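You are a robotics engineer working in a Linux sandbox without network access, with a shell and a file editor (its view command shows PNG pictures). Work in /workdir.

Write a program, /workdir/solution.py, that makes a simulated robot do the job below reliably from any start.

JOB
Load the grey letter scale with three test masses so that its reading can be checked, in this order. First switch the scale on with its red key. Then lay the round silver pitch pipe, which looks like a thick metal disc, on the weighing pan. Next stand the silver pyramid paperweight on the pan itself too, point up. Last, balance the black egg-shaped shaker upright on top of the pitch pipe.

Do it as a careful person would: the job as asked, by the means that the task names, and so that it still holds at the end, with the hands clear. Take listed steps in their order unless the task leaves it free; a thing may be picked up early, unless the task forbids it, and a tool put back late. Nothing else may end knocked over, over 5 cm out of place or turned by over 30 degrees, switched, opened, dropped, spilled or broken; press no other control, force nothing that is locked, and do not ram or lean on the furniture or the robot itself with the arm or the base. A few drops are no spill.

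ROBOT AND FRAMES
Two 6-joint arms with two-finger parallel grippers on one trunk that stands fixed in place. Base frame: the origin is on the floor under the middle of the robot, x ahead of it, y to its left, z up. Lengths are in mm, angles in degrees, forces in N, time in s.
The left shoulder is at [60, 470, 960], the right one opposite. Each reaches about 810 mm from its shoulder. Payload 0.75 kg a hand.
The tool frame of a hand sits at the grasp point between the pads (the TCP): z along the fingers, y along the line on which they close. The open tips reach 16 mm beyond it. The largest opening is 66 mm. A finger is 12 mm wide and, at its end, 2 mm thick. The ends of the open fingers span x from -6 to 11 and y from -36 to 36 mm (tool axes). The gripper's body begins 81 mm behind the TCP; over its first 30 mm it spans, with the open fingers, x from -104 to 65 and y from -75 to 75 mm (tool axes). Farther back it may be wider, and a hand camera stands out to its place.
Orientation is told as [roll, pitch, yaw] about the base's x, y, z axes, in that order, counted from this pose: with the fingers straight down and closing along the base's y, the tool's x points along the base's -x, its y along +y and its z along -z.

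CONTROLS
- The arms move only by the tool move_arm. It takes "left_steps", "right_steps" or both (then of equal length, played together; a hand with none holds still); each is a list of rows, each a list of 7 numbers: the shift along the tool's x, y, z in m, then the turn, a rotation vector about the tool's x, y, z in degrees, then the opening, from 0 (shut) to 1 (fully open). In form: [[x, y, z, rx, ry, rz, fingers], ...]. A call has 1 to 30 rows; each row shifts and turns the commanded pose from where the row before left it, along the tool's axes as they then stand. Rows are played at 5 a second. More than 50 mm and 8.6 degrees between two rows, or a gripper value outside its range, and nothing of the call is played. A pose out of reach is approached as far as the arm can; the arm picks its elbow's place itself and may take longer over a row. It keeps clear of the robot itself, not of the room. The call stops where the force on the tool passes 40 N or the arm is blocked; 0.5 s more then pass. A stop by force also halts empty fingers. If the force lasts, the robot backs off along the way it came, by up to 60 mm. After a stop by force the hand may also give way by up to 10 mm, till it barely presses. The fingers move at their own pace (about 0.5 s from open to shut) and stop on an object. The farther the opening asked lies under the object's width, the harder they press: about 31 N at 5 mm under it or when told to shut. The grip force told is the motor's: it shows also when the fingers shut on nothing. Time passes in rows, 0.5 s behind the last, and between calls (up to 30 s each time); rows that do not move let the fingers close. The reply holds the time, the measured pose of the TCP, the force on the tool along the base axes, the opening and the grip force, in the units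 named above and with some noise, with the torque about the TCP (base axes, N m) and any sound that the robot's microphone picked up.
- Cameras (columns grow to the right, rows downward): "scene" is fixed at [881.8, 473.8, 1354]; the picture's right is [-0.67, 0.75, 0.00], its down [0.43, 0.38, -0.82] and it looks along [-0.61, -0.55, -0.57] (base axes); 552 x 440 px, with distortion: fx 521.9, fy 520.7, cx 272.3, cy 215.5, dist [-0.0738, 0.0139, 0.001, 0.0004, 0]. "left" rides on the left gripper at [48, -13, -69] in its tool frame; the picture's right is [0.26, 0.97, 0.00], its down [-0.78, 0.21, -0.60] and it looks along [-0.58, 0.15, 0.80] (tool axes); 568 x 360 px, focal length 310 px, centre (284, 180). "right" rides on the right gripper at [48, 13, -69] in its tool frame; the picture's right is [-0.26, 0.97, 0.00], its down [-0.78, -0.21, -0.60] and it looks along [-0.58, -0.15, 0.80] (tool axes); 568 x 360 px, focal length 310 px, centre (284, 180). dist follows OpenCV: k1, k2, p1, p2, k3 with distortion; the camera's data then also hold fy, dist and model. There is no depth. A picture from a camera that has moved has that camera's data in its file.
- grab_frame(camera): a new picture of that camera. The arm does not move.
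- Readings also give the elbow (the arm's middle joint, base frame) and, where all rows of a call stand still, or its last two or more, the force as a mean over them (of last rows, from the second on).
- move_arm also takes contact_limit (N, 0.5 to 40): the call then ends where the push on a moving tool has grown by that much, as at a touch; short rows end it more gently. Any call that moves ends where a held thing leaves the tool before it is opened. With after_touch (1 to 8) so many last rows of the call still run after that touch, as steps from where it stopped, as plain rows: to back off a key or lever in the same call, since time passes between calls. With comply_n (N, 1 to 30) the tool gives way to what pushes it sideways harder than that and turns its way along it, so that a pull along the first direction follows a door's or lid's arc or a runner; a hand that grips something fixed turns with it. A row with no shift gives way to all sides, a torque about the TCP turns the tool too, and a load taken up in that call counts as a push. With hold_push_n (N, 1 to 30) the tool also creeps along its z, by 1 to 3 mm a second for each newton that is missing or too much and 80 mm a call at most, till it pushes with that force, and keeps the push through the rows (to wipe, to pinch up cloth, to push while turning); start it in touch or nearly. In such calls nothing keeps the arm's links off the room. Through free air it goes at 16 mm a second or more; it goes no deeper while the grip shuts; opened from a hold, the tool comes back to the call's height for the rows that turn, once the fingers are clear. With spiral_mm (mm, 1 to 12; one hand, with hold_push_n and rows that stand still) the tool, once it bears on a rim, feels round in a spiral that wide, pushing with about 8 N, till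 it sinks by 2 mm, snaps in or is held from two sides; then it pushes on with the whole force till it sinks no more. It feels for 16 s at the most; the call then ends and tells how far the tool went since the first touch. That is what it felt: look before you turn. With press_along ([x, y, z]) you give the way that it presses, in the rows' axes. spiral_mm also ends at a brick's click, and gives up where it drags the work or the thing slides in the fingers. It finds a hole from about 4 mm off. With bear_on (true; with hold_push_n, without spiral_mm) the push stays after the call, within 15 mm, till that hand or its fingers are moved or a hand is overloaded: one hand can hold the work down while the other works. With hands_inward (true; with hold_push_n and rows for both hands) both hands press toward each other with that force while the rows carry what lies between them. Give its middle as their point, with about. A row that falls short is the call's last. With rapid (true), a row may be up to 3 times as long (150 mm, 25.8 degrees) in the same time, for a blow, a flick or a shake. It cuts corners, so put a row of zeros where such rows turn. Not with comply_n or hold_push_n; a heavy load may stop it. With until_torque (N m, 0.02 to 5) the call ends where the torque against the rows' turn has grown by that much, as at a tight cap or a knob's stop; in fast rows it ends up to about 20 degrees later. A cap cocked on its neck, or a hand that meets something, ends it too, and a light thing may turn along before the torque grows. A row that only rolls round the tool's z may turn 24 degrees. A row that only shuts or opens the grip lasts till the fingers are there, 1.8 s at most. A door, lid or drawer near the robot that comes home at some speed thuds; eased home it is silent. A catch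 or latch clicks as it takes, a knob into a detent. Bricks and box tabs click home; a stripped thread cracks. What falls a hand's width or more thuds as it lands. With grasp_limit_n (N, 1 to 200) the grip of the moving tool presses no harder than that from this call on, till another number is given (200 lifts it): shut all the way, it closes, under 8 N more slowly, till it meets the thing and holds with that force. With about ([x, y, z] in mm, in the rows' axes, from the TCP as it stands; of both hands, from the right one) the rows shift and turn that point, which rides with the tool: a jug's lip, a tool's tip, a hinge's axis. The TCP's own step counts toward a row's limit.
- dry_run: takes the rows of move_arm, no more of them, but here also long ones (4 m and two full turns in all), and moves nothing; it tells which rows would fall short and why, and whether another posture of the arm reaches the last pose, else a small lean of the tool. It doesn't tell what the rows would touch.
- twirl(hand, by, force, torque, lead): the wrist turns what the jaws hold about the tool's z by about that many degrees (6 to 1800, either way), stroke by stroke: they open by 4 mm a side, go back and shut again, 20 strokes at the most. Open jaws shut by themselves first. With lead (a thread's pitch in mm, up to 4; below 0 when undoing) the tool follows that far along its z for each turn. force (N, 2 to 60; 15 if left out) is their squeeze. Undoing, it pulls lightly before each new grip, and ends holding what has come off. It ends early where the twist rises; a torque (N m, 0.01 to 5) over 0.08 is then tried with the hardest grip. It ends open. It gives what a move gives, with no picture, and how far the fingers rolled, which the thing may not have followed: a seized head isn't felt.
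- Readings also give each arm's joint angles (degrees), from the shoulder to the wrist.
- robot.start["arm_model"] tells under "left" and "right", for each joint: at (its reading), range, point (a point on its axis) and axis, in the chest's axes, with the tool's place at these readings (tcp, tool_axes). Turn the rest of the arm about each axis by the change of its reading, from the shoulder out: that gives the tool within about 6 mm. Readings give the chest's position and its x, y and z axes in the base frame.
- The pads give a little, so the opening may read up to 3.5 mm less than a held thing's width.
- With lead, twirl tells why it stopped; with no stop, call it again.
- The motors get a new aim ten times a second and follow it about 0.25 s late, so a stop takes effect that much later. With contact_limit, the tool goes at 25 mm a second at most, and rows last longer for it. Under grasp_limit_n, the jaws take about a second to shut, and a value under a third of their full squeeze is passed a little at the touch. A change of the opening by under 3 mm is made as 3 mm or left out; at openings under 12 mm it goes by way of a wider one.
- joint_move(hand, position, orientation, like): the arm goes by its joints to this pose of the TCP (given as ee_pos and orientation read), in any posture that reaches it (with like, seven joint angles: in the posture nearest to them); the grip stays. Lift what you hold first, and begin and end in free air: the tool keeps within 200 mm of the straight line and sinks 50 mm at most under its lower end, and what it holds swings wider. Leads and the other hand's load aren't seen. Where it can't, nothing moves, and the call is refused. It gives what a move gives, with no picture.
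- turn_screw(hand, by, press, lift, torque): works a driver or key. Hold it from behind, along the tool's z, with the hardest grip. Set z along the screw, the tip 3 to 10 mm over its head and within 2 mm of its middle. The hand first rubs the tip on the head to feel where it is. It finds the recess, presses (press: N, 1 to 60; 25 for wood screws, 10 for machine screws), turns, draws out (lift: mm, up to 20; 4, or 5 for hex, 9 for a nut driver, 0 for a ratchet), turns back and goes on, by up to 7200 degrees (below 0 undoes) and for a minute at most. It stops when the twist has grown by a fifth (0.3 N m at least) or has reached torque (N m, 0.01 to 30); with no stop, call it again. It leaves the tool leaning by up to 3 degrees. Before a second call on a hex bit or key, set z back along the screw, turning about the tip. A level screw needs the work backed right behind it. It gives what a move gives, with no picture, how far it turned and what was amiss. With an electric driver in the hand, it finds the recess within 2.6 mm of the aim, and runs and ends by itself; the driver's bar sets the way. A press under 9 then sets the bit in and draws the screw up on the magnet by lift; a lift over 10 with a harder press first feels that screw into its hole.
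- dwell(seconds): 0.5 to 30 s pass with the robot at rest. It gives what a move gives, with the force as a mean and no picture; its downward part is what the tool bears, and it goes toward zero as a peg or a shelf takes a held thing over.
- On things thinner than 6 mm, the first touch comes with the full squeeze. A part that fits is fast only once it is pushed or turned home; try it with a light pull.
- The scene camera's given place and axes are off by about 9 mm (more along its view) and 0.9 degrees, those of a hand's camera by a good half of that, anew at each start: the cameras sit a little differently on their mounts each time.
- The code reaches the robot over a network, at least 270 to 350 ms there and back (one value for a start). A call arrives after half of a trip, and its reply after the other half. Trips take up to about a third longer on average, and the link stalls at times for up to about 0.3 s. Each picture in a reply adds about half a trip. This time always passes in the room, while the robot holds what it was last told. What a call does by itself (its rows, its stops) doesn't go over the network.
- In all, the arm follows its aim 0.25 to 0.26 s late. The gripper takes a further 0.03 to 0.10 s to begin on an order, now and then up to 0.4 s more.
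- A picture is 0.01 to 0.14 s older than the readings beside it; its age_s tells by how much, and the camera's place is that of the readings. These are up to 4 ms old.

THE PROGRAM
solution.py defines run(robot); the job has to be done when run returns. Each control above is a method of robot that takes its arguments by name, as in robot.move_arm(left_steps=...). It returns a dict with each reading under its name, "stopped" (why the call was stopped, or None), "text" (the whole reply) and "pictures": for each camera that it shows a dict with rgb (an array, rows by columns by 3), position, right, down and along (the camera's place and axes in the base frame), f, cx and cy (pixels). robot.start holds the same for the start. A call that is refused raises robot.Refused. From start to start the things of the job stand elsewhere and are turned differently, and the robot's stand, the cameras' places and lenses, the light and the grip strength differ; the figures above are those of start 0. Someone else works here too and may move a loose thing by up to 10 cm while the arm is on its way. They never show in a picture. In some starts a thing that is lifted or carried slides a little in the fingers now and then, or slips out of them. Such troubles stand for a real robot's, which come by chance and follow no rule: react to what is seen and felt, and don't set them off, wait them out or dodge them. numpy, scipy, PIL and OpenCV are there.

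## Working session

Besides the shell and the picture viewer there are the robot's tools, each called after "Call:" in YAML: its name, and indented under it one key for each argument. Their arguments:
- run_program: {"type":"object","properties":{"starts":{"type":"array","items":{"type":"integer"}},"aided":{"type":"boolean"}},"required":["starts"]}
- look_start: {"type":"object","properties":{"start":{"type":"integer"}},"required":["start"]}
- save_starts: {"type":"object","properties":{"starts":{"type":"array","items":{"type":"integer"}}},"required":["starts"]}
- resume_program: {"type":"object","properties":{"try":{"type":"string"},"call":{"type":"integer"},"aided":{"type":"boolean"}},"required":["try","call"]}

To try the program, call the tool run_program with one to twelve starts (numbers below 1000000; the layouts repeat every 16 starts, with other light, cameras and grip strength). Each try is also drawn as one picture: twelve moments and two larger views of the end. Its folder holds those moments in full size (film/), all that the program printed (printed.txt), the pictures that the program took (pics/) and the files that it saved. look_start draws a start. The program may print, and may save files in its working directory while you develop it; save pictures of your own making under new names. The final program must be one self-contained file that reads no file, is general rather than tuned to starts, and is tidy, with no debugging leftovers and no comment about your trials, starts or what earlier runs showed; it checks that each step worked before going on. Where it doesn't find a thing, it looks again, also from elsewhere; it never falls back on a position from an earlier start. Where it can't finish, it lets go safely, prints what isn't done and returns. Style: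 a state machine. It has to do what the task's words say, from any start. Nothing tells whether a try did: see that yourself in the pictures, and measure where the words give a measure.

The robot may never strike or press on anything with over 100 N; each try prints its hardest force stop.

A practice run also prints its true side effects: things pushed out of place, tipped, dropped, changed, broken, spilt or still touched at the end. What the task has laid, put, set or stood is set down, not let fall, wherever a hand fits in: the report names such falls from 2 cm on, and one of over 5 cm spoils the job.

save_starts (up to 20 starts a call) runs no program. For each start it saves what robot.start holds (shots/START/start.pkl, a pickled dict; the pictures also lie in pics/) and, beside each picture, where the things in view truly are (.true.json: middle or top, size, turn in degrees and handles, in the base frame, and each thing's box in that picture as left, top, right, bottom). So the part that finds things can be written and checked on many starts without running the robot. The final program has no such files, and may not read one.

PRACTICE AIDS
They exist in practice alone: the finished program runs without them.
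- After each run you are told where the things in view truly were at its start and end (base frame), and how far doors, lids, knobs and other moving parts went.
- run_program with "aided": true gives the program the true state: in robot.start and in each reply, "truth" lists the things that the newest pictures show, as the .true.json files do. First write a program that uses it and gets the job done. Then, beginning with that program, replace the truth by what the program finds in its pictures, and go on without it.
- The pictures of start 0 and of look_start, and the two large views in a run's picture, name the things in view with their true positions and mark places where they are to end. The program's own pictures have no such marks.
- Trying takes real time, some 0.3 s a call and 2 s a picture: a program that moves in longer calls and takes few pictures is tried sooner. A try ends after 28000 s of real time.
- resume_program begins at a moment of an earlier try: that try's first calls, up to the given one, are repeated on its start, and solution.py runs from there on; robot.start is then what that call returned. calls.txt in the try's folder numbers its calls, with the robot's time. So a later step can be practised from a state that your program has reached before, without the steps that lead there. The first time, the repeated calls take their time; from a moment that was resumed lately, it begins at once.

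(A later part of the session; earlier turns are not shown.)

Call:
run_program:
  starts: [1]
  aided: true

```text
start 1: the program ran to its end; ended at 46 s after 44 calls; force stops 0; side effects: none; picture: runs/002_start1/film.png
truly, at the start (base frame, mm): letter scale power key middle [391.0, 128.0, 824.0], slid to -0.0 (shut 0.0, open 3.0); pitch pipe middle [375.0, -19.0, 808.0], turned 35.0 degrees; letter scale weighing pan top [482.0, 86.0, 833.0], turned -135.0 degrees; pyramid paperweight middle [666.0, 148.0, 836.0], turned -142.0 degrees; tall hand shaker middle [432.0, 300.0, 834.0], turned -85.0 degrees; letter scale tare key middle [371.0, 108.0, 824.0], slid to -0.0 (shut 0.0, open 3.0); letter scale pan middle [482.0, 86.0, 831.0], slid to -0.0 (shut -1.0, open 6.0); letter scale middle [465.0, 103.0, 811.0], turned -135.0 degrees; internet router pairing key middle [611.0, -57.0, 834.0], slid to -0.0 (shut 0.0, open 3.0); letter scale cord middle [586.0, -166.0, 816.0]; internet router power switch middle [635.0, -81.0, 837.0], turned to 24.0 degrees (shut 0.0, open 24.0); internet router right aerial middle [676.0, -144.0, 882.0], turned to 0.0 degrees (shut 0.0, open 80.0); letter scale plug middle [666.0, -268.0, 930.0], turned -135.0 degrees; internet router middle [691.0, -38.0, 816.0], turned -135.0 degrees; paper shredder start key middle [185.0, -253.0, 682.0], slid to -0.0 (shut 0.0, open 3.0); paper shredder feed lid middle [336.0, -320.0, 686.0], turned to -0.0 degrees (shut 0.0, open 95.0)
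truly, at the end (base frame, mm): letter scale power key middle [391.0, 128.0, 824.0], slid to -0.0 (shut 0.0, open 3.0); pitch pipe middle [375.0, -19.0, 808.0], turned 35.0 degrees; letter scale weighing pan top [482.0, 86.0, 833.0], turned -135.0 degrees; pyramid paperweight middle [666.0, 148.0, 836.0], turned -142.0 degrees; tall hand shaker middle [432.0, 300.0, 834.0], turned -85.0 degrees; letter scale tare key middle [371.0, 108.0, 824.0], slid to -0.0 (shut 0.0, open 3.0); letter scale pan middle [482.0, 86.0, 831.0], slid to -0.0 (shut -1.0, open 6.0); letter scale middle [465.0, 103.0, 811.0], turned -135.0 degrees; internet router pairing key middle [611.0, -57.0, 834.0], slid to -0.0 (shut 0.0, open 3.0); letter scale cord middle [586.0, -166.0, 816.0]; certificate middle [628.0, 308.0, 800.0], its own corners [[607.0, 435.0, 800.0], [501.0, 331.0, 800.0], [648.0, 182.0, 801.0], [754.0, 285.0, 800.0]], 100% lying open; internet router power switch middle [635.0, -81.0, 837.0], turned to 24.0 degrees (shut 0.0, open 24.0); internet router right aerial middle [676.0, -144.0, 882.0], turned to 0.0 degrees (shut 0.0, open 80.0); letter scale plug middle [666.0, -268.0, 930.0], turned -135.0 degrees; internet router middle [691.0, -38.0, 816.0], turned -135.0 degrees; paper shredder start key middle [185.0, -253.0, 682.0], slid to -0.0 (shut 0.0, open 3.0)
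truly, parts that move: letter scale power key slides from 0 (shut) to 3 (open) mm: -0 at the start, -0 to -0 on the way, -0 at the end; letter scale tare key slides from 0 (shut) to 3 (open) mm: -0 at the start, -0 to -0 on the way, -0 at the end; letter scale pan slides from -1 (shut) to 6 (open) mm: -0 at the start, -0 to -0 on the way, -0 at the end; internet router pairing key slides from 0 (shut) to 3 (open) mm: -0 at the start, -0 to -0 on the way, -0 at the end; internet router power switch turns from 0 (shut) to 24 (open) degrees: 24 at the start, 24 to 24 on the way, 24 at the end; internet router right aerial turns from 0 (shut) to 80 (open) degrees: 0 at the start, 0 to 0 on the way, 0 at the end; paper shredder start key slides from 0 (shut) to 3 (open) mm: -0 at the start, -0 to -0 on the way, -0 at the end; paper shredder feed lid turns from 0 (shut) to 95 (open) degrees: -0 at the start, -0 to -0 on the way, -0 at the end
pan', 'top': [482.0, 86.0, 833.0], 'size': [166.0, 132.0], 'yaw': -135.0}, {'name': 'pyramid paperweight', 'centre': [666.0, 148.0, 836.0], 'size': [56.0, 56.0, 72.0], 'yaw': -142.0, 'tilt': 0, 'foot_top_z': [800.0, 872.0]}, {'name': 'tall hand shaker', 'centre': [432.0, 300.0, 834.0], 'size': [55.0, 55.0, 68.0], 'yaw': -85.0, 'tilt': 0, 'foot_top_z': [800.0, 868.0]}, {'name': 'letter scale tare key', 'centre': [371.0, 108.0, 824.0], 'handles': [[371.0, 108.0, 826.0]], 'moves': 'slides', 'axis': [0.0, 0.0, -1.0], 'now': -0.0, 'shut_open': [0.0, 3.0]}, {'name': 'letter scale pan', 'centre': [482.0, 86.0, 831.0], 'moves': 'slides', 'axis': [0.0, 0.0, -1.0], 'now': -0.0, 'shut_open': [-1.0, 6.0]}, {'name': 'letter scale', 'centre': [465.0, 103.0, 811.0], 'size': [170.0, 190.0, 22.0], 'yaw': -135.0, 'tilt': 0, 'foot_top_z': [800.0, 822.0]},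 {'name': 'internet router pairing key', 'centre': [611.0, -57.0, 834.0], 'handles': [[611.0, -57.0, 836.0]], 'moves': 'slides', 'axis': [0.0, 0.0, -1.0], 'now': -0.0, 'shut_open': [0.0, 3.0]}, {'name': 'letter scale cord', 'centre': [586.0, -166.0, 816.0], 'corners': [[483.0, -14.0, 810.0], [660.0, -262.0, 857.0], [660.0, -262.0, 864.0], [483.0, -14.0, 810.0]], 'top_z': 900.0}, {'name': 'certificate', 'centre': [628.0, 308.0, 800.0], 'corners': [[607.0, 435.0, 800.0], [501.0, 331.0, 800.0], [648.0, 182.0, 801.0], [754.0, 285.0, 800.0]], 'top_z': 801.0, 'own_corners': [[607.0, 435.0, 800.0], [501.0, 331.0, 800.0], [648.0, 182.0, 801.0], [754.0, 285.0, 800.0]], 'lies_open': 1.0}, {'name': 'internet router power switch', 'centre': [635.0, -81.0, 837.0], 'handles': [[636.0, -82.0, 839.0]], 'moves': 'turns', 'axis': [0.71, 0.71, 0.0], 'pivot': [634.0, -81.0, 835.0], 'now': 24.0, 'shut_open': [0.0, 24.0]}, {'name': 'internet router right aerial', 'centre': [676.0, -144.0, 882.0], 'handles': [[676.0, -144.0, 910.0]], 'moves': 'turns', 'axis': [0.71, -0.71, 0.0], 'pivot': [676.0, -144.0, 818.0], 'now': 0.0, 'shut_open': [0.0, 80.0]}, {'name': 'letter scale plug', 'centre': [666.0, -268.0, 930.0], 'size': [34.0, 36.0, 43.0], 'yaw': -135.0, 'tilt': 90, 'foot_top_z': [912.0, 948.0]}, {'name': 'internet router', 'centre': [691.0, -38.0, 816.0], 'size': [200.0, 120.0, 32.0], 'yaw': -135.0, 'tilt': 0, 'foot_top_z': [800.0, 832.0]}, {'name': 'paper shredder start key', 'centre': [185.0, -253.0, 682.0], 'handles': [[185.0, -253.0, 684.0]], 'moves': 'slides', 'axis': [0.0, 0.0, -1.0], 'now': -0.0, 'shut_open': [0.0, 3.0]}], 'pictures': {}}
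```

```bash
cd /workdir; cut -c1-330 runs/002_start1/printed.txt; ls runs/002_start1 runs/002_start1/pics | head -30; df -h . | tail -1
```

```text
move_arm pics [] 1.1 [305.6, 179.9, 1085.0] [0.6, 0.3, -0.1] [-0.9, 1.6, -2.1] 66.0 None
time: 1.1
left_ee_pos: [305.6, 179.9, 1085.0]
left_orientation: [0.6, 0.3, -0.1]
left_force: [-0.9, 1.6, -2.1]
left_mean force: [-0.22, 1.28, -1.92]
left_moment: [-0.31, -0.15, -0.03]
left_finger_gap: 66.0
left_grip_force: 0.1
left_joint angles: [49.8, 4.8, 0.0, 79.4, -0.1, 96.6, 49.6]
left_elbow: [113.7, 405.9, 1254.1]
right_ee_pos: [348.0, -62.6, 982.9]
right_orientation: [-0.7, 0.5, 0.1]
right_force: [3.3, 5.3, 2.7]
right_mean force: [3.06, 4.03, 2.46]
right_moment: [-0.22, 0.24, -0.03]
right_finger_gap: 66.0
right_grip_force: 0.0
right_joint angles: [54.8, 30.1, 0.0, 61.3, 0.0, 89.5, 54.6]
right_elbow: [177.1, -304.8, 1190.0]
left joints allow a turn about the tool's z of: [220.0, -120.0]
chest position: [-0.1, -0.0, 959.8]
chest axes: [[1.0, 0.0, 0.0], [0.0, 1.0, 0.0], [0.0, 0.0, 1.0]]
dict_keys(['stopped', 'text', 'time', 'left_ee_pos', 'left_orientation', 'left_force', 'left_mean force', 'left_moment', 'left_finger_gap', 'left_grip_force', 'left_joint angles', 'left_elbow', 'right_ee_pos', 'right_orientation', 'right_force', 'right_mean force', 'right_moment', 'right_finger_gap', 'right_grip_force', 'right_j
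move_arm pics [] 2.1 [305.6, 179.9, 1085.0] [0.6, 0.3, -0.1] [-1.0, 0.9, -2.9] 66.0 None
move_arm pics [] 3.2 [305.6, 179.9, 1085.0] [0.6, 0.3, -0.1] [-0.8, 1.8, -2.2] 66.0 None
move_arm pics [] 4.8 [402.9, 179.8, 1087.5] [0.4, 0.2, -0.1] [-18.1, 14.1, -12.9] 66.0 None
move_arm pics [] 5.8 [404.3, 179.9, 1087.2] [0.4, 0.3, -0.1] [-18.1, 15.1, -13.8] 66.0 None
move_arm pics [] 7.5 [405.3, 178.1, 979.7] [1.2, 1.1, -0.2] [12.9, -11.4, 4.4] 66.0 None
move_arm pics [] 8.5 [405.1, 178.0, 978.8] [1.1, 1.1, -0.2] [13.6, -11.1, 5.1] 66.0 None
move_arm pics [] 9.5 [404.2, 178.7, 976.6] [1.3, 1.3, -0.2] [14.6, -12.7, 4.9] 66.0 None
move_arm pics [] 10.6 [402.4, 178.8, 974.0] [1.5, 1.6, -0.2] [17.6, -13.3, 3.3] 66.0 None
move_arm pics [] 11.6 [400.3, 179.2, 974.0] [1.6, 1.6, -0.2] [18.4, -14.4, 2.7] 66.0 None
move_arm pics [] 12.7 [398.7, 179.1, 973.8] [1.6, 1.6, -0.2] [18.3, -14.5, 3.2] 66.0 None
move_arm pics [] 13.8 [396.5, 179.1, 973.3] [1.6, 1.7, -0.2] [18.6, -14.8, 2.5] 66.0 None
move_arm pics [] 14.8 [396.5, 179.1, 973.2] [1.6, 1.7, -0.2] [10.8, -10.4, 1.1] 66.0 None
move_arm pics [] 15.8 [397.1, 179.8, 973.4] [1.6, 1.7, -0.1] [-1.0, 0.3, -7.1] 66.0 None
move_arm pics [] 16.9 [398.6, 180.3, 974.3] [1.5, 1.5, -0.1] [-5.0, 4.4, -8.6] 66.0 None
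move_arm pics [] 17.9 [400.9, 179.8, 977.1] [1.2, 1.1, -0.1] [-8.4, 6.0, -7.2] 66.0 None
move_arm pics [] 18.9 [402.7, 180.0, 979.2] [1.0, 0.9, 0.0] [-9.4, 7.8, -8.9] 66.0 None
move_arm pics [] 20.0 [404.1, 181.4, 979.2] [1.0, 0.9, 0.0] [-5.3, 3.9, -4.7] 66.0 None
move_arm pics [] 21.0 [404.9, 182.0, 979.2] [1.0, 0.9, 0.0] [8.5, -6.7, 1.6] 66.0 None
move_arm pics [] 22.1 [405.4, 184.0, 978.3] [1.1, 1.0, 0.0] [13.1, -11.3, 5.1] 66.0 None
move_arm pics [] 23.2 [404.6, 186.6, 975.1] [1.4, 1.5, 0.0] [15.8, -14.4, 3.7] 66.0 None
move_arm pics [] 24.2 [404.6, 188.0, 973.7] [1.5, 1.6, 0.0] [16.1, -13.7, 2.2] 66.0 None
move_arm pics [] 25.2 [404.8, 188.3, 973.7] [1.5, 1.6, 0.0] [9.2, -7.8, -1.0] 66.0 None
move_arm pics [] 26.3 [404.3, 187.6, 974.1] [1.5, 1.6, -0.2] [-4.2, 4.4, -7.9] 66.0 None
move_arm pics [] 27.3 [404.3, 186.1, 975.1] [1.4, 1.4, -0.2] [-5.4, 5.3, -7.3] 66.0 None
move_arm pics [] 28.4 [404.4, 183.6, 977.3] [1.1, 1.1, -0.1] [-7.2, 7.0, -8.5] 66.0 None
move_arm pics [] 29.4 [404.3, 181.7, 979.3] [1.0, 0.9, -0.1] [-8.8, 8.9, -8.0] 66.0 None
move_arm pics [] 30.4 [404.3, 181.6, 979.4] [1.0, 0.9, -0.1] [-0.9, 1.4, -0.7] 66.0 None
move_arm pics [] 31.5 [404.8, 181.2, 979.3] [0.8, 0.8, -0.1] [4.3, -2.9, 3.7] 66.0 None
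move_arm pics [] 32.5 [405.8, 180.3, 979.5] [0.6, 0.5, -0.2] [7.6, -6.1, 6.2] 66.0 None
move_arm pics [] 33.5 [406.0, 179.9, 978.5] [0.5, 0.4, -0.2] [7.9, -4.9, 5.9] 66.0 None
move_arm pics [] 34.6 [405.6, 180.2, 976.4] [0.6, 0.4, -0.1] [5.5, -4.4, 7.2] 66.0 None
move_arm pics [] 35.6 [405.7, 180.1, 976.4] [0.5, 0.4, -0.1] [4.0, -2.5, 2.1] 66.0 None
move_arm pics [] 36.6 [405.2, 180.5, 976.4] [0.6, 0.5, -0.1] [-1.0, 2.6, -2.9] 66.0 None
move_arm pics [] 37.7 [404.1, 181.4, 976.4] [0.9, 0.8, -0.1] [-8.1, 8.0, -6.7] 66.0 None
move_arm pics [] 38.7 [403.7, 181.8, 977.2] [1.0, 1.0, -0.1] [-8.7, 8.6, -7.6] 66.0 None
move_arm pics [] 39.7 [404.2, 181.7, 979.0] [1.0, 0.9, -0.1] [-8.8, 8.6, -8.1] 66.0 None
grab_frame pics ['left'] None None None None None None
taken
dict_keys(['stopped', 'text', 'taken', 'truth', 'pictures'])
move_arm pics [] 41.5 [403.5, 181.1, 979.2] [0.9, 1.2, -0.1] [-3.6, 2.1, -2.6] 33.0 None
grab_frame pics ['left'] None None None None None None
move_arm pics [] 43.2 [403.5, 181.1, 979.2] [0.9, 1.2, -0.1] [-3.5, 2.9, -3.3] 0.0 None
grab_frame pics ['left'] None None None None None None
dwell pics [] 45.0 [403.5, 181.1, 979.2] [0.9, 1.2, -0.1] [-3.7, 2.9, -3.3] 0.0 None
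time: 45.0
left_ee_pos: [403.5, 181.1, 979.2]
left_orientation: [0.9, 1.2, -0.1]
left_force: [-3.7, 2.9, -3.3]
left_mean force: [-3.29, 2.85, -3.08]
left_moment: [0.15, 0.22, 0.01]
left_finger_gap: 0.0
left_grip_force: 18.4
left_joint angles: [40.0, 19.7, 0.0, 78.7, 0.1, 83.1, 39.9]
left_elbow: [180.1, 369.0, 1222.1]
right_ee_pos: [347.9, -62.6, 982.9]
right_orientation: [-0.7, 0.5, 0.1]
right_force: [3.0, 4.2, 2.6]
right_mean force: [3.35, 4.59, 2.61]
right_moment: [-0.21, 0.23, 0.01]
right_finger_gap: 66.0
right_grip_force: 0.1
right_joint angles: [54.8, 30.1, 0.0, 61.3, 0.0, 89.5, 54.6]
right_elbow: [177.1, -304.8, 1190.0]
chest position: [-0.1, -0.0, 959.8]
chest axes: [[1.0, 0.0, 0.0], [0.0, 1.0, 0.0], [0.0, 0.0, 1.0]]
dry_run pics [] None None None None None None
{'stopped': None, 'text': 'left hand would fall short: row 1 (row 1: the arm is stretched; short by 366.0 mm and 0.0 degrees; no clear posture reaches the last pose from here)', 'left hand would fall short': 'row 1 (row 1: the arm is stretched; short by 366.0 mm and 0.0 degrees; no clear posture reaches the last pose from here)'
runs/002_start1:
calls.txt
film
film.png
log.pkl
pics
printed.txt
solution.py

runs/002_start1/pics:
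000_left.json
000_left.png
000_right.json
000_right.png
000_scene.json
000_scene.png
045_left.json
045_left.png
047_left.json
047_left.png
050_left.json
050_left.png
/dev/vda        252G  1.4G   80G   2% /
```

```bash
cd /workdir && cat > kin.py <<'E'
import numpy as np, pickle, time
from scipy.spatial.transform import Rotation as Rot
R0=np.diag([-1.,1,-1])
def mk(R,p):
    T=np.eye(4); T[:3,:3]=R; T[:3,3]=p; return T
def inv(T): return mk(T[:3,:3].T,-T[:3,:3].T@T[:3,3])
def rv(v): return Rot.from_rotvec(v).as_matrix()
def logr(R): return Rot.from_matrix(R).as_rotvec()
def pose(r,h):
    return mk(Rot.from_euler('xyz',r[h+'_orientation'],degrees=True).as_matrix()@R0, r[h+'_ee_pos'])
def campose(p): return mk(Rot.from_matrix(np.array([p['right'],p['down'],p['along']]).T).as_matrix(),p['position'])
J6=[0,1,3,4,5,6]
class Kin:
    def __init__(s,start,h):
        m=start['arm_model'][h]; s.h=h
        c=np.array([0,0,960.])
        s.at=np.radians(m['at'])[J6]; s.pt=np.array(m['point'])[J6]+c; s.ax=np.array(m['axis'])[J6]
        s.ax/=np.linalg.norm(s.ax,axis=1)[:,None]
        s.T0=mk(Rot.from_matrix(np.array(m['tool_axes']).T).as_matrix(),np.array(m['tcp'])+c)
        s.sh=s.pt[1]
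    def fk(s,q,jac=False):
        T=np.eye(4); A=[];P=[]
        for i in range(6):
            A.append(T[:3,:3]@s.ax[i]); P.append(T[:3,:3]@s.pt[i]+T[:3,3])
            R=rv(s.ax[i]*(q[i]-s.at[i])); T=T@mk(R,s.pt[i]-R@s.pt[i])
        T=T@s.T0
        if not jac: return T
        A=np.array(A);P=np.array(P)
        return T,np.vstack([np.cross(A,T[:3,3]-P).T,A.T]),A,P
    def ik(s,T,q):
        q=np.array(q,float)
        for i in range(30):
            F,J,_,_=s.fk(q,True)
            e=np.r_[T[:3,3]-F[:3,3],logr(T[:3,:3]@F[:3,:3].T)]
            d=np.linalg.solve(J,e); q+=d*min(1,.3/max(1e-9,abs(d).max()))
            if abs(d).max()<1e-6: break
        return q
    def q(s,r): return s.ik(pose(r,s.h),np.radians(r[s.h+'_joint angles'])[J6])
def orient(yaw,tilt,roll=0):
    return Rot.from_euler('z',yaw,degrees=True).as_matrix()@Rot.from_euler('y',-tilt,degrees=True).as_matrix()@R0@Rot.from_euler('z',roll,degrees=True).as_matrix()
def rows(A,B,g,step=35,turn=7):
    w=logr(A[:3,:3].T@B[:3,:3]); d=B[:3,3]-A[:3,3]
    n=int(max(1,np.ceil(np.linalg.norm(d)/step),np.ceil(np.degrees(np.linalg.norm(w))/turn)))
    return [[*map(float,(A[:3,:3]@rv(w*i/n)).T@d/n/1000),*map(float,np.degrees(w/n)),g] for i in range(n)]
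E
cat > exp_body.py <<'E'
def run(robot):
    log=[('start',{},robot.start,None)]
    tr={t['name']:t for t in robot.start['truth']}
    pan=np.array(tr['letter scale weighing pan']['top'])
    h='left' if pan[1]>-100 else 'right'; o='right' if h=='left' else 'left'
    K={a:Kin(robot.start,a) for a in (h,o)}
    cmd={a:mk(R0,pose(robot.start,a)[:3,3]) for a in (h,o)}
    def call(n,**k):
        r=getattr(robot,n)(**k); r.pop('truth',None); log.append((n,k,r,{a:cmd[a].copy() for a in cmd}))
        if n=='move_arm': print(r.get('time'), r.get(h+'_ee_pos'), np.round(cmd[h][:3,3]-r[h+'_ee_pos'],1), r.get(h+'_force'), r.get(h+'_joint angles'), r.get('stopped'))
        return r
    def go(a,T,g):
        rs=rows(cmd[a],T,g)+[[0,0,0,0,0,0,g]]*2; cmd[a]=T
        for i in range(0,len(rs),30): r=call('move_arm',**{a+'_steps':rs[i:i+30]})
        return r
    def at(a,p,tilt=0,roll=0,lim=575):
        sh=K[a].sh; yaw=np.degrees(np.arctan2(p[1]-sh[1],p[0]-sh[0]))
        while True:
            R=orient(yaw,tilt,roll)
            if np.linalg.norm(p-200*R[:,2]-sh)<lim or tilt>60: return mk(R,p)
            tilt+=1
    sg=1 if o=='left' else -1
    go(o,at(o,np.array([250,sg*280,1120.])),1)
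    sh=K[h].sh; u=(pan-sh)*[1,1,0]; D=np.linalg.norm(u); u/=D; v=np.cross([0,0,1],u)
    rng=np.random.default_rng(1)
    for i in range(26):
        H=rng.uniform(100,240); tilt=rng.uniform(-15,15); roll=rng.uniform(-25,25)
        back=(H+60)*np.tan(np.radians(tilt+20))-40
        back=min(back,D-260)
        p=pan-u*back+v*rng.uniform(-80,80)+[0,0,H]
        go(h,at(h,p,tilt,roll),0)
        call('grab_frame',camera=h)
    for n in ('pitch pipe','pyramid paperweight','tall hand shaker'):
        c=np.array(tr[n]['centre']); c[2]=tr[n]['foot_top_z'][1]
        go(h,at(h,np.r_[c[:2],pan[2]+130],lim=590),1); call('grab_frame',camera=h)
        go(h,at(h,c+[0,0,60],lim=590),1); call('grab_frame',camera=h)
        go(h,at(h,c+[0,0,60],lim=590),.5); call('grab_frame',camera=h)
        call('grab_frame',camera='scene')
        go(h,at(h,np.r_[c[:2],pan[2]+130],lim=590),1)
    pickle.dump(log,open('log.pkl','wb'))
E
cat kin.py exp_body.py > solution.py
```

```text
(no output)
```

Call:
run_program:
  starts: [0,4]
  aided: true

```text
start 0: the program ran to its end; ended at 101 s after 77 calls; force stops 0; side effects: none; picture: runs/003_start0/film.png
truly, at the start (base frame, mm): letter scale power key middle [452.0, 77.0, 828.0], slid to -0.0 (shut 0.0, open 3.0); pitch pipe middle [378.0, -20.0, 812.0], turned 40.0 degrees; letter scale weighing pan top [542.0, 30.0, 837.0], turned -138.0 degrees; pyramid paperweight middle [653.0, 121.0, 840.0], turned -161.0 degrees; tall hand shaker middle [509.0, 249.0, 838.0], turned -66.0 degrees; letter scale tare key middle [431.0, 59.0, 828.0], slid to -0.0 (shut 0.0, open 3.0); letter scale pan middle [542.0, 30.0, 835.0], slid to -0.0 (shut -1.0, open 6.0); letter scale middle [525.0, 49.0, 815.0],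 turned -138.0 degrees; internet router pairing key middle [663.0, -119.0, 838.0], slid to -0.0 (shut 0.0, open 3.0); letter scale cord middle [632.0, -226.0, 820.0]; internet router power switch middle [685.0, -144.0, 841.0], turned to 24.0 degrees (shut 0.0, open 24.0); paper shredder start key middle [227.0, -293.0, 686.0], slid to -0.0 (shut 0.0, open 3.0); internet router right aerial middle [724.0, -209.0, 886.0], turned to 0.0 degrees (shut 0.0, open 80.0)
truly, at the end (base frame, mm): letter scale power key middle [452.0, 77.0, 828.0], slid to -0.0 (shut 0.0, open 3.0); pitch pipe middle [378.0, -20.0, 812.0], turned 40.0 degrees; letter scale weighing pan top [542.0, 30.0, 837.0], turned -138.0 degrees; pyramid paperweight middle [653.0, 121.0, 840.0], turned -161.0 degrees; tall hand shaker middle [509.0, 249.0, 838.0], turned -66.0 degrees; certificate middle [698.0, 245.0, 804.0], its own corners [[684.0, 373.0, 804.0], [573.0, 275.0, 804.0], [712.0, 117.0, 805.0], [823.0, 215.0, 804.0]], 100% lying open; letter scale tare key middle [431.0, 59.0, 828.0], slid to -0.0 (shut 0.0, open 3.0); letter scale middle [525.0, 49.0, 815.0], turned -138.0 degrees; letter scale pan middle [542.0, 30.0, 835.0], slid to -0.0 (shut -1.0, open 6.0); counter right top drawer middle [628.0, 151.0, 624.0], slid to 0.0 (shut 0.0, open 360.0); outgoing letter middle [805.0, 395.0, 807.0], turned 134.0 degrees; internet router pairing key middle [663.0, -119.0, 838.0], slid to -0.0 (shut 0.0, open 3.0); paper shredder plug middle [454.0, -560.0, 864.0], turned -138.0 degrees; paper shredder start key middle [227.0, -293.0, 686.0], slid to -0.0 (shut 0.0, open 3.0); internet router middle [744.0, -104.0, 820.0], turned -138.0 degrees; internet router power switch middle [685.0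, -144.0, 841.0], turned to 24.0 degrees (shut 0.0, open 24.0)
truly, parts that move: letter scale power key slides from 0 (shut) to 3 (open) mm: -0 at the start, -0 to -0 on the way, -0 at the end; letter scale tare key slides from 0 (shut) to 3 (open) mm: -0 at the start, -0 to -0 on the way, -0 at the end; letter scale pan slides from -1 (shut) to 6 (open) mm: -0 at the start, -0 to -0 on the way, -0 at the end; internet router pairing key slides from 0 (shut) to 3 (open) mm: -0 at the start, -0 to -0 on the way, -0 at the end; internet router power switch turns from 0 (shut) to 24 (open) degrees: 24 at the start, 24 to 24 on the way, 24 at the end; paper shredder start key slides from 0 (shut) to 3 (open) mm: -0 at the start, -0 to -0 on the way, -0 at the end; internet router right aerial turns from 0 (shut) to 80 (open) degrees: 0 at the start, 0 to 0 on the way, 0 at the end; paper shredder power switch turns from 0 (shut) to 24 (open) degrees: -0 at the start, -0 to -0 on the way, -0 at the end
, 41.4, 974.0] [ 4.2 -0.2  1.4] [-18.9, 15.9, -2.5] [39.6, 43.0, 0.0, 48.5, 0.0, 50.1, -7.3] None
48.2 [540.2, 62.0, 1027.3] [-2.6  2.2 26.7] [8.8, -7.6, -3.7] [40.3, 35.5, 0.0, 49.6, 0.1, 62.0, 13.7] None
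50.8 [438.5, 122.1, 1035.4] [-4.3  2.4 14.3] [18.3, -16.1, 3.0] [42.6, 23.2, 0.0, 63.3, -0.1, 81.4, 17.2] None
53.6 [453.0, 8.4, 1064.2] [ 0.1 -0.2 -1.9] [1.0, 0.7, 4.1] [49.6, 32.1, 0.0, 47.5, -0.1, 70.0, -4.3] None
56.3 [496.4, 153.4, 1014.2] [-3.2  4.7 17.1] [21.2, -15.7, 4.1] [35.8, 30.4, 0.0, 55.5, 0.3, 83.5, -16.3] None
59.0 [497.4, 9.0, 1028.8] [ 2.2 -2.7  0.6] [-16.3, 18.0, -4.8] [46.4, 35.7, 0.0, 49.6, 0.2, 60.2, -13.9] None
61.2 [510.5, -11.6, 1053.2] [ 0.2 -2.5  0.2] [-16.7, 16.8, -6.0] [46.9, 35.8, 0.0, 48.4, -0.1, 52.5, -16.5] None
63.6 [495.9, 3.6, 992.3] [ 0.4 -1.5 -2.8] [-9.9, 11.2, -1.9] [47.0, 39.5, 0.0, 48.4, -0.1, 61.5, -10.0] None
66.1 [546.4, 7.3, 992.4] [ 2.2 -0.4  0.1] [-19.1, 18.2, -4.3] [43.6, 41.9, 0.0, 47.5, 0.0, 51.2, 11.6] None
68.5 [536.6, 82.0, 949.7] [1.8 0.1 2.1] [-8.7, 5.2, -2.1] [39.1, 42.0, 0.0, 49.2, 0.1, 68.3, 5.8] None
71.1 [527.9, 72.6, 1002.4] [-2.2  0.9 26.1] [3.0, -3.2, -7.5] [40.4, 37.7, 0.0, 48.0, -0.3, 69.4, -18.0] None
74.0 [378.5, -19.3, 969.4] [-0.5 -0.7 -2.4] [-15.3, 25.9, -7.4] [57.0, 45.5, 0.0, 37.0, -0.2, 88.7, -0.3] None
76.4 [376.4, -17.0, 883.4] [ 1.6 -3.  -3.4] [-14.4, 23.2, -1.2] [57.0, 53.1, 0.0, 38.7, -0.2, 86.7, -0.3] None
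78.6 [377.4, -18.0, 883.3] [ 0.6 -2.  -3.3] [-17.0, 25.7, -3.1] [57.0, 53.5, 0.0, 38.1, -0.2, 86.9, -0.3] None
81.5 [377.4, -18.0, 943.7] [ 0.6 -2.  23.3] [8.9, -15.2, -3.4] [57.0, 47.5, 0.0, 38.0, -0.2, 88.2, -0.3] None
84.6 [651.6, 122.0, 966.6] [ 1.4 -1.   0.4] [-25.6, 14.2, -3.4] [30.4, 49.3, 0.0, 37.8, 0.2, 55.8, -0.6] None
86.7 [653.5, 120.0, 935.6] [-0.5  1.   0.4] [-24.9, 14.9, -1.5] [30.4, 52.4, 0.0, 37.1, 0.5, 55.4, -0.6] None
88.9 [654.7, 120.3, 935.6] [-1.7  0.7  0.4] [7.1, -4.3, 6.3] [30.4, 52.4, 0.0, 37.2, 0.5, 54.9, -0.7] None
91.4 [653.7, 121.0, 938.1] [-0.7  0.  28.9] [-1.3, -0.1, -6.9] [30.3, 52.4, 0.0, 36.5, 0.5, 56.0, -0.7] None
93.8 [510.0, 247.5, 952.1] [-1.   1.5 14.9] [17.1, -9.5, -1.7] [26.3, 32.2, 0.0, 63.6, 0.2, 86.2, -0.2] None
95.8 [508.5, 249.1, 925.1] [ 0.5 -0.1  6.9] [14.1, -7.3, 2.6] [26.2, 32.2, 0.0, 68.8, 0.2, 80.3, -0.3] None
97.9 [507.9, 249.5, 922.9] [ 1.1 -0.5  9.1] [16.7, -9.1, 2.4] [26.2, 32.2, 0.0, 69.3, 0.1, 80.0, -0.3] None
100.5 [508.1, 250.0, 947.7] [ 0.9 -1.  19.3] [7.8, -3.6, -5.6] [26.0, 32.1, 0.0, 64.7, 0.3, 85.7, -0.4] None

start 4: the program ran to its end; ended at 99 s after 77 calls; force stops 0; side effects: none; picture: runs/003_start4/film.png
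truly, at the start (base frame, mm): letter scale power key middle [442.0, -247.0, 818.0], slid to -0.0 (shut 0.0, open 3.0); pitch pipe middle [357.0, -167.0, 802.0], turned 0.0 degrees; letter scale weighing pan top [472.0, -343.0, 827.0], turned 177.0 degrees; pyramid paperweight middle [619.0, -416.0, 830.0], turned -97.0 degrees; tall hand shaker middle [617.0, -289.0, 828.0], turned 44.0 degrees; letter scale tare key middle [414.0, -245.0, 818.0], slid to -0.0 (shut 0.0, open 3.0); internet router pairing key middle [451.0, -535.0, 828.0], slid to -0.0 (shut 0.0, open 3.0); letter scale cord middle [354.0, -588.0, 810.0]; letter scale pan middle [472.0, -343.0, 825.0], slid to -0.0 (shut -1.0, open 6.0); internet router power switch middle [450.0, -568.0, 831.0], turned to 24.0 degrees (shut 0.0, open 24.0); internet router right aerial middle [431.0, -641.0, 876.0], turned to 0.0 degrees (shut 0.0, open 80.0); letter scale plug middle [332.0, -717.0, 924.0], turned 177.0 degrees; letter scale middle [473.0, -318.0, 805.0], turned 177.0 degrees; internet router middle [519.0, -581.0, 810.0], turned 177.0 degrees; internet router left aerial middle [600.0, -650.0, 876.0], turned to 0.0 degrees (shut 0.0, open 80.0)
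truly, at the end (base frame, mm): letter scale power key middle [442.0, -247.0, 818.0], slid to -0.0 (shut 0.0, open 3.0); pitch pipe middle [357.0, -167.0, 802.0], turned 0.0 degrees; pyramid paperweight middle [619.0, -416.0, 830.0], turned -97.0 degrees; tall hand shaker middle [617.0, -289.0, 828.0], turned 44.0 degrees; certificate middle [734.0, -302.0, 794.0], its own corners [[814.0, -202.0, 794.0], [667.0, -193.0, 794.0], [654.0, -403.0, 795.0], [801.0, -412.0, 794.0]], 100% lying open; letter scale pan middle [472.0, -343.0, 825.0], slid to -0.0 (shut -1.0, open 6.0); letter scale middle [473.0, -318.0, 805.0], turned 177.0 degrees; letter scale tare key middle [414.0, -245.0, 818.0], slid to -0.0 (shut 0.0, open 3.0); internet router pairing key middle [451.0, -535.0, 828.0], slid to -0.0 (shut 0.0, open 3.0); counter right top drawer middle [618.0, -319.0, 614.0], slid to 0.0 (shut 0.0, open 360.0); outgoing letter middle [916.0, -272.0, 797.0], turned 89.0 degrees; internet router middle [519.0, -581.0, 810.0], turned 177.0 degrees; internet router power switch middle [450.0, -568.0, 831.0], turned to 24.0 degrees (shut 0.0, open 24.0); internet router left aerial middle [600.0, -650.0, 876.0], turned to 0.0 degrees (shut 0.0, open 80.0); internet router right aerial middle [431.0, -641.0, 876.0], turned to 0.0 degrees (shut 0.0, open 80.0); letter scale cord middle [354.0, -588.0, 810.0]
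truly, parts that move: letter scale power key slides from 0 (shut) to 3 (open) mm: -0 at the start, -0 to -0 on the way, -0 at the end; letter scale tare key slides from 0 (shut) to 3 (open) mm: -0 at the start, -0 to -0 on the way, -0 at the end; internet router pairing key slides from 0 (shut) to 3 (open) mm: -0 at the start, -0 to -0 on the way, -0 at the end; letter scale pan slides from -1 (shut) to 6 (open) mm: -0 at the start, -0 to -0 on the way, -0 at the end; internet router power switch turns from 0 (shut) to 24 (open) degrees: 24 at the start, 24 to 24 on the way, 24 at the end; internet router right aerial turns from 0 (shut) to 80 (open) degrees: 0 at the start, 0 to 0 on the way, 0 at the end; internet router left aerial turns from 0 (shut) to 80 (open) degrees: 0 at the start, 0 to 0 on the way, 0 at the end; counter right top drawer slides from 0 (shut) to 360 (open) mm: 0 at the start, 0 to 0 on the way, 0 at the end
962.8] [2.8 1.6 2.6] [-19.6, -8.0, -5.4] [21.5, 31.1, 0.0, 64.7, -0.1, 99.7, 7.6] None
47.6 [443.2, -327.8, 1030.9] [-2.9 -1.6 13.1] [19.9, 7.5, 4.5] [20.5, 15.8, 0.0, 74.9, -0.1, 98.0, -13.9] None
50.1 [337.5, -385.7, 1035.6] [-1.6 -2.2  4.1] [12.1, 5.4, 5.8] [17.0, -20.9, 0.0, 116.8, -0.1, 71.8, -17.0] None
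53.0 [443.8, -429.2, 1050.8] [ 1.9 -1.5  1.5] [-16.3, -1.6, -8.8] [6.1, 7.1, 0.0, 82.9, -0.1, 92.9, 4.4] None
55.7 [339.3, -319.5, 1015.6] [-2.5 -0.6  5.7] [12.3, 5.4, 5.0] [28.3, -14.0, 0.0, 114.4, 0.1, 69.0, 16.2] None
58.4 [469.3, -390.1, 1016.9] [ 1.6 -1.5  2.5] [-18.8, -3.6, -7.5] [11.0, 17.3, 0.0, 75.4, 0.0, 95.6, 13.2] None
60.3 [493.3, -391.1, 1041.0] [ 0.9 -1.2  2.4] [-23.8, -3.7, -9.5] [10.4, 27.1, 0.0, 56.2, -0.1, 110.4, 16.0] None
62.4 [472.1, -395.5, 966.9] [ 0.7 -1.1 12.6] [20.9, 4.2, 1.8] [10.2, 18.5, 0.0, 83.1, 0.1, 86.1, 9.6] None
65.2 [494.7, -349.0, 980.4] [ 0.6 -0.   2.1] [-22.0, -6.5, -6.5] [15.5, 30.8, 0.0, 61.9, 0.0, 102.7, -11.6] None
67.5 [425.6, -318.9, 931.7] [-0.4 -0.8 10.1] [16.6, 5.2, -0.1] [22.4, 10.1, 0.0, 102.1, 0.1, 65.9, -6.2] None
70.0 [425.5, -332.8, 1005.2] [ 0.7 -2.2 13.3] [-4.1, -1.4, -9.0] [20.7, 9.5, 0.0, 88.5, -0.2, 86.3, 18.4] None
73.2 [356.7, -171.3, 954.1] [0.3 4.3 2.9] [-10.6, -10.8, -0.8] [45.2, 15.1, 0.0, 90.4, -0.1, 75.5, -0.1] None
75.6 [359.1, -168.5, 873.2] [-2.1  1.5 -3.2] [3.2, 1.9, 7.4] [45.3, 21.0, 0.0, 98.0, 0.0, 61.2, -0.2] None
77.7 [358.7, -168.5, 871.8] [-1.7  1.5 -1.8] [3.2, 2.6, 5.7] [45.3, 21.0, 0.0, 98.3, -0.1, 60.8, -0.2] None
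80.6 [355.9, -169.2, 941.5] [ 1.1  2.2 15.5] [0.0, -1.9, -9.4] [45.5, 17.2, 0.0, 89.9, -0.1, 75.9, 0.0] None
84.0 [617.9, -413.1, 954.4] [ 1.1 -2.9  2.6] [-33.3, -3.6, -8.4] [5.8, 46.8, 0.0, 37.1, 0.1, 95.2, -0.1] None
85.9 [620.2, -413.9, 924.6] [-1.2 -2.1  1.4] [-1.1, 0.3, 3.3] [5.7, 49.3, 0.0, 38.1, 0.0, 93.4, -0.2] None
88.0 [620.0, -414.0, 921.0] [-1. -2.  5.] [15.0, 1.7, 6.5] [5.7, 49.2, 0.0, 38.9, 0.0, 92.8, -0.2] None
90.5 [620.2, -414.0, 939.7] [-1.2 -2.  17.3] [-13.8, -0.5, -8.3] [5.7, 49.4, 0.0, 34.9, 0.0, 96.3, -0.2] None
92.6 [614.5, -290.1, 940.6] [ 2.5  1.1 16.4] [-13.2, -5.3, -4.9] [17.9, 47.7, 0.0, 38.1, 0.1, 88.0, -0.2] None
94.5 [617.0, -289.7, 921.6] [0.  0.7 0.4] [-10.2, -2.9, 1.0] [18.0, 49.7, 0.0, 38.1, 0.0, 87.0, -0.2] None
96.6 [616.6, -289.8, 918.9] [0.4 0.8 3.1] [-32.7, -10.8, -5.9] [18.0, 50.2, 0.0, 37.5, 0.0, 87.5, -0.2] None
99.0 [616.2, -289.9, 928.3] [ 0.8  0.9 28.7] [13.3, 4.3, -4.1] [18.0, 49.1, 0.0, 37.8, 0.0, 87.6, -0.2] None
```

```bash
cd /workdir && cat > util.py <<'E'
import pickle,cv2,numpy as np
def load(run): return pickle.load(open(f'runs/{run}/log.pkl','rb'))
def sheet(ims,cols,name='tmp/a.png',scale=1.0,labels=None):
    out=[]
    H=max(i.shape[0] for i in ims); W=max(i.shape[1] for i in ims)
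    for k,im in enumerate(ims):
        if im.ndim==2: im=np.dstack([im]*3)
        b=np.zeros((H,W,3),np.uint8); b[:im.shape[0],:im.shape[1]]=np.clip(im,0,255)
        if scale!=1: b=cv2.resize(b,None,fx=scale,fy=scale,interpolation=cv2.INTER_CUBIC if scale>1 else cv2.INTER_AREA)
        cv2.putText(b,str(labels[k] if labels is not None else k),(3,14),0,.5,(0,255,255),1); out.append(b)
    while len(out)%cols: out.append(out[0]*0)
    cv2.imwrite(name,np.vstack([np.hstack(out[i:i+cols]) for i in range(0,len(out),cols)])[...,::-1])
E
python3 - <<'E'
from util import *
ims=[]
for run,h in (('003_start0','left'),('003_start4','right')):
    L=load(run)
    P=[r['pictures'][h]['rgb'] for n,k,r,c in L if n=='grab_frame' and h in r['pictures']]
    ims+= [P[3],P[7],P[12],P[27],P[30],P[33]]
sheet(ims,3)
E
```

```text
(no output)
```

View /workdir/tmp/a.png

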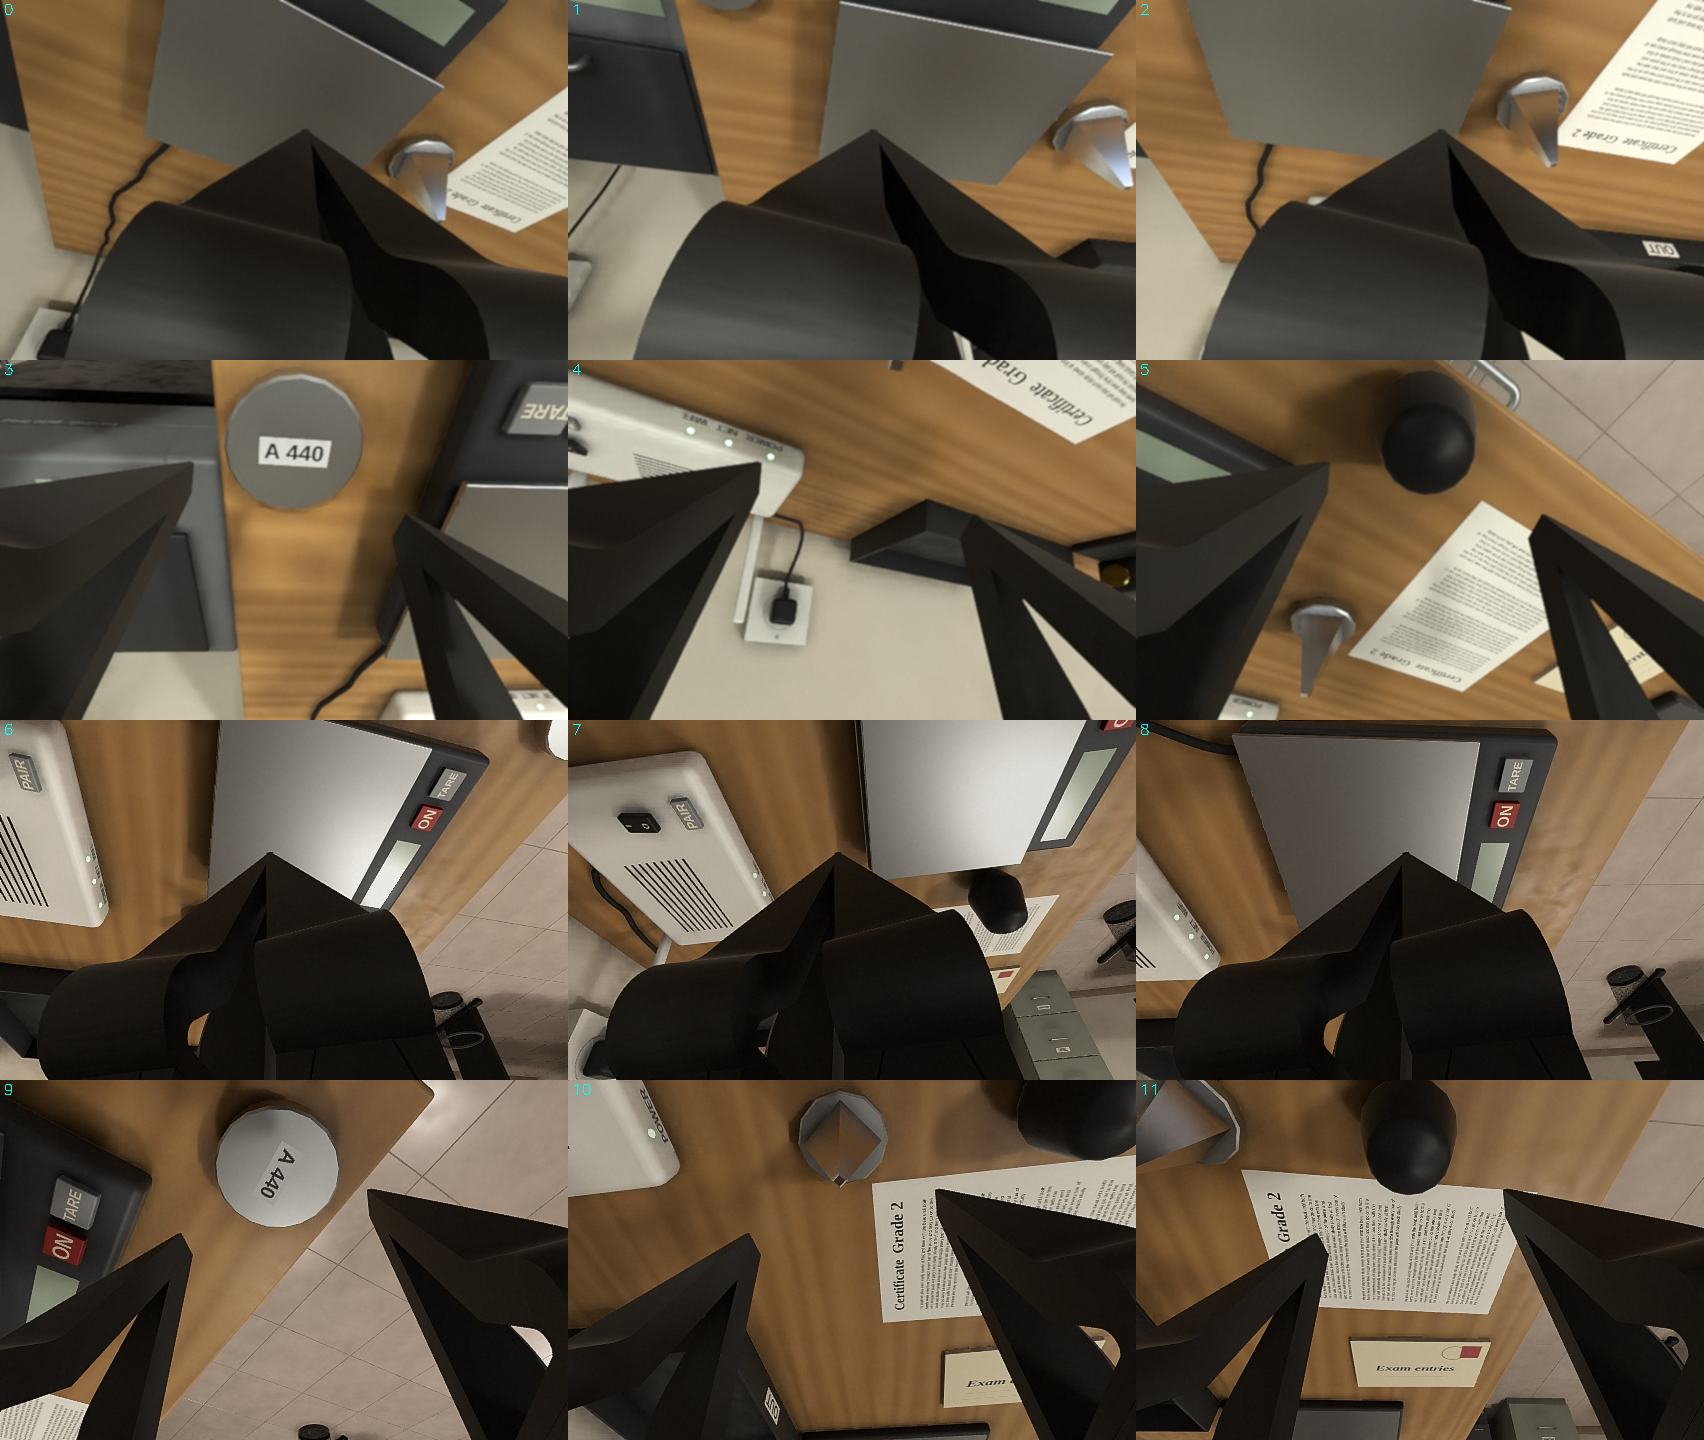

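```bash
cd /workdir && python3 - <<'E'
from util import *
def crop(im,x,y,r,S=420):
    p=cv2.copyMakeBorder(im,r,r,r,r,cv2.BORDER_CONSTANT)
    c=cv2.resize(p[y:y+2*r,x:x+2*r],(S,S),interpolation=cv2.INTER_CUBIC)
    return (255*(c/255.)**.7).astype(np.uint8)
A=[r['pictures']['left']['rgb'] for n,k,r,c in load('003_start0') if n=='grab_frame' and 'left' in r['pictures']]
B=[r['pictures']['right']['rgb'] for n,k,r,c in load('003_start4') if n=='grab_frame' and 'right' in r['pictures']]
S=lambda s:cv2.imread(f'shots/{s}/pics/000_scene.png')[...,::-1].copy()
ims=[crop(A[7],525,145,55),crop(A[12],398,118,55),crop(B[30],274,58,60),crop(A[33],186,285,60),crop(S(13),222,380,36),crop(S(6),170,370,36),crop(S(13),310,315,36),crop(S(14),261,328,28),crop(B[7],428,183,45),crop(A[33],290,72,70),crop(A[27],295,80,80),crop(S(6),318,246,26)]
sheet(ims,4)
E
```

```text
(no output)
```

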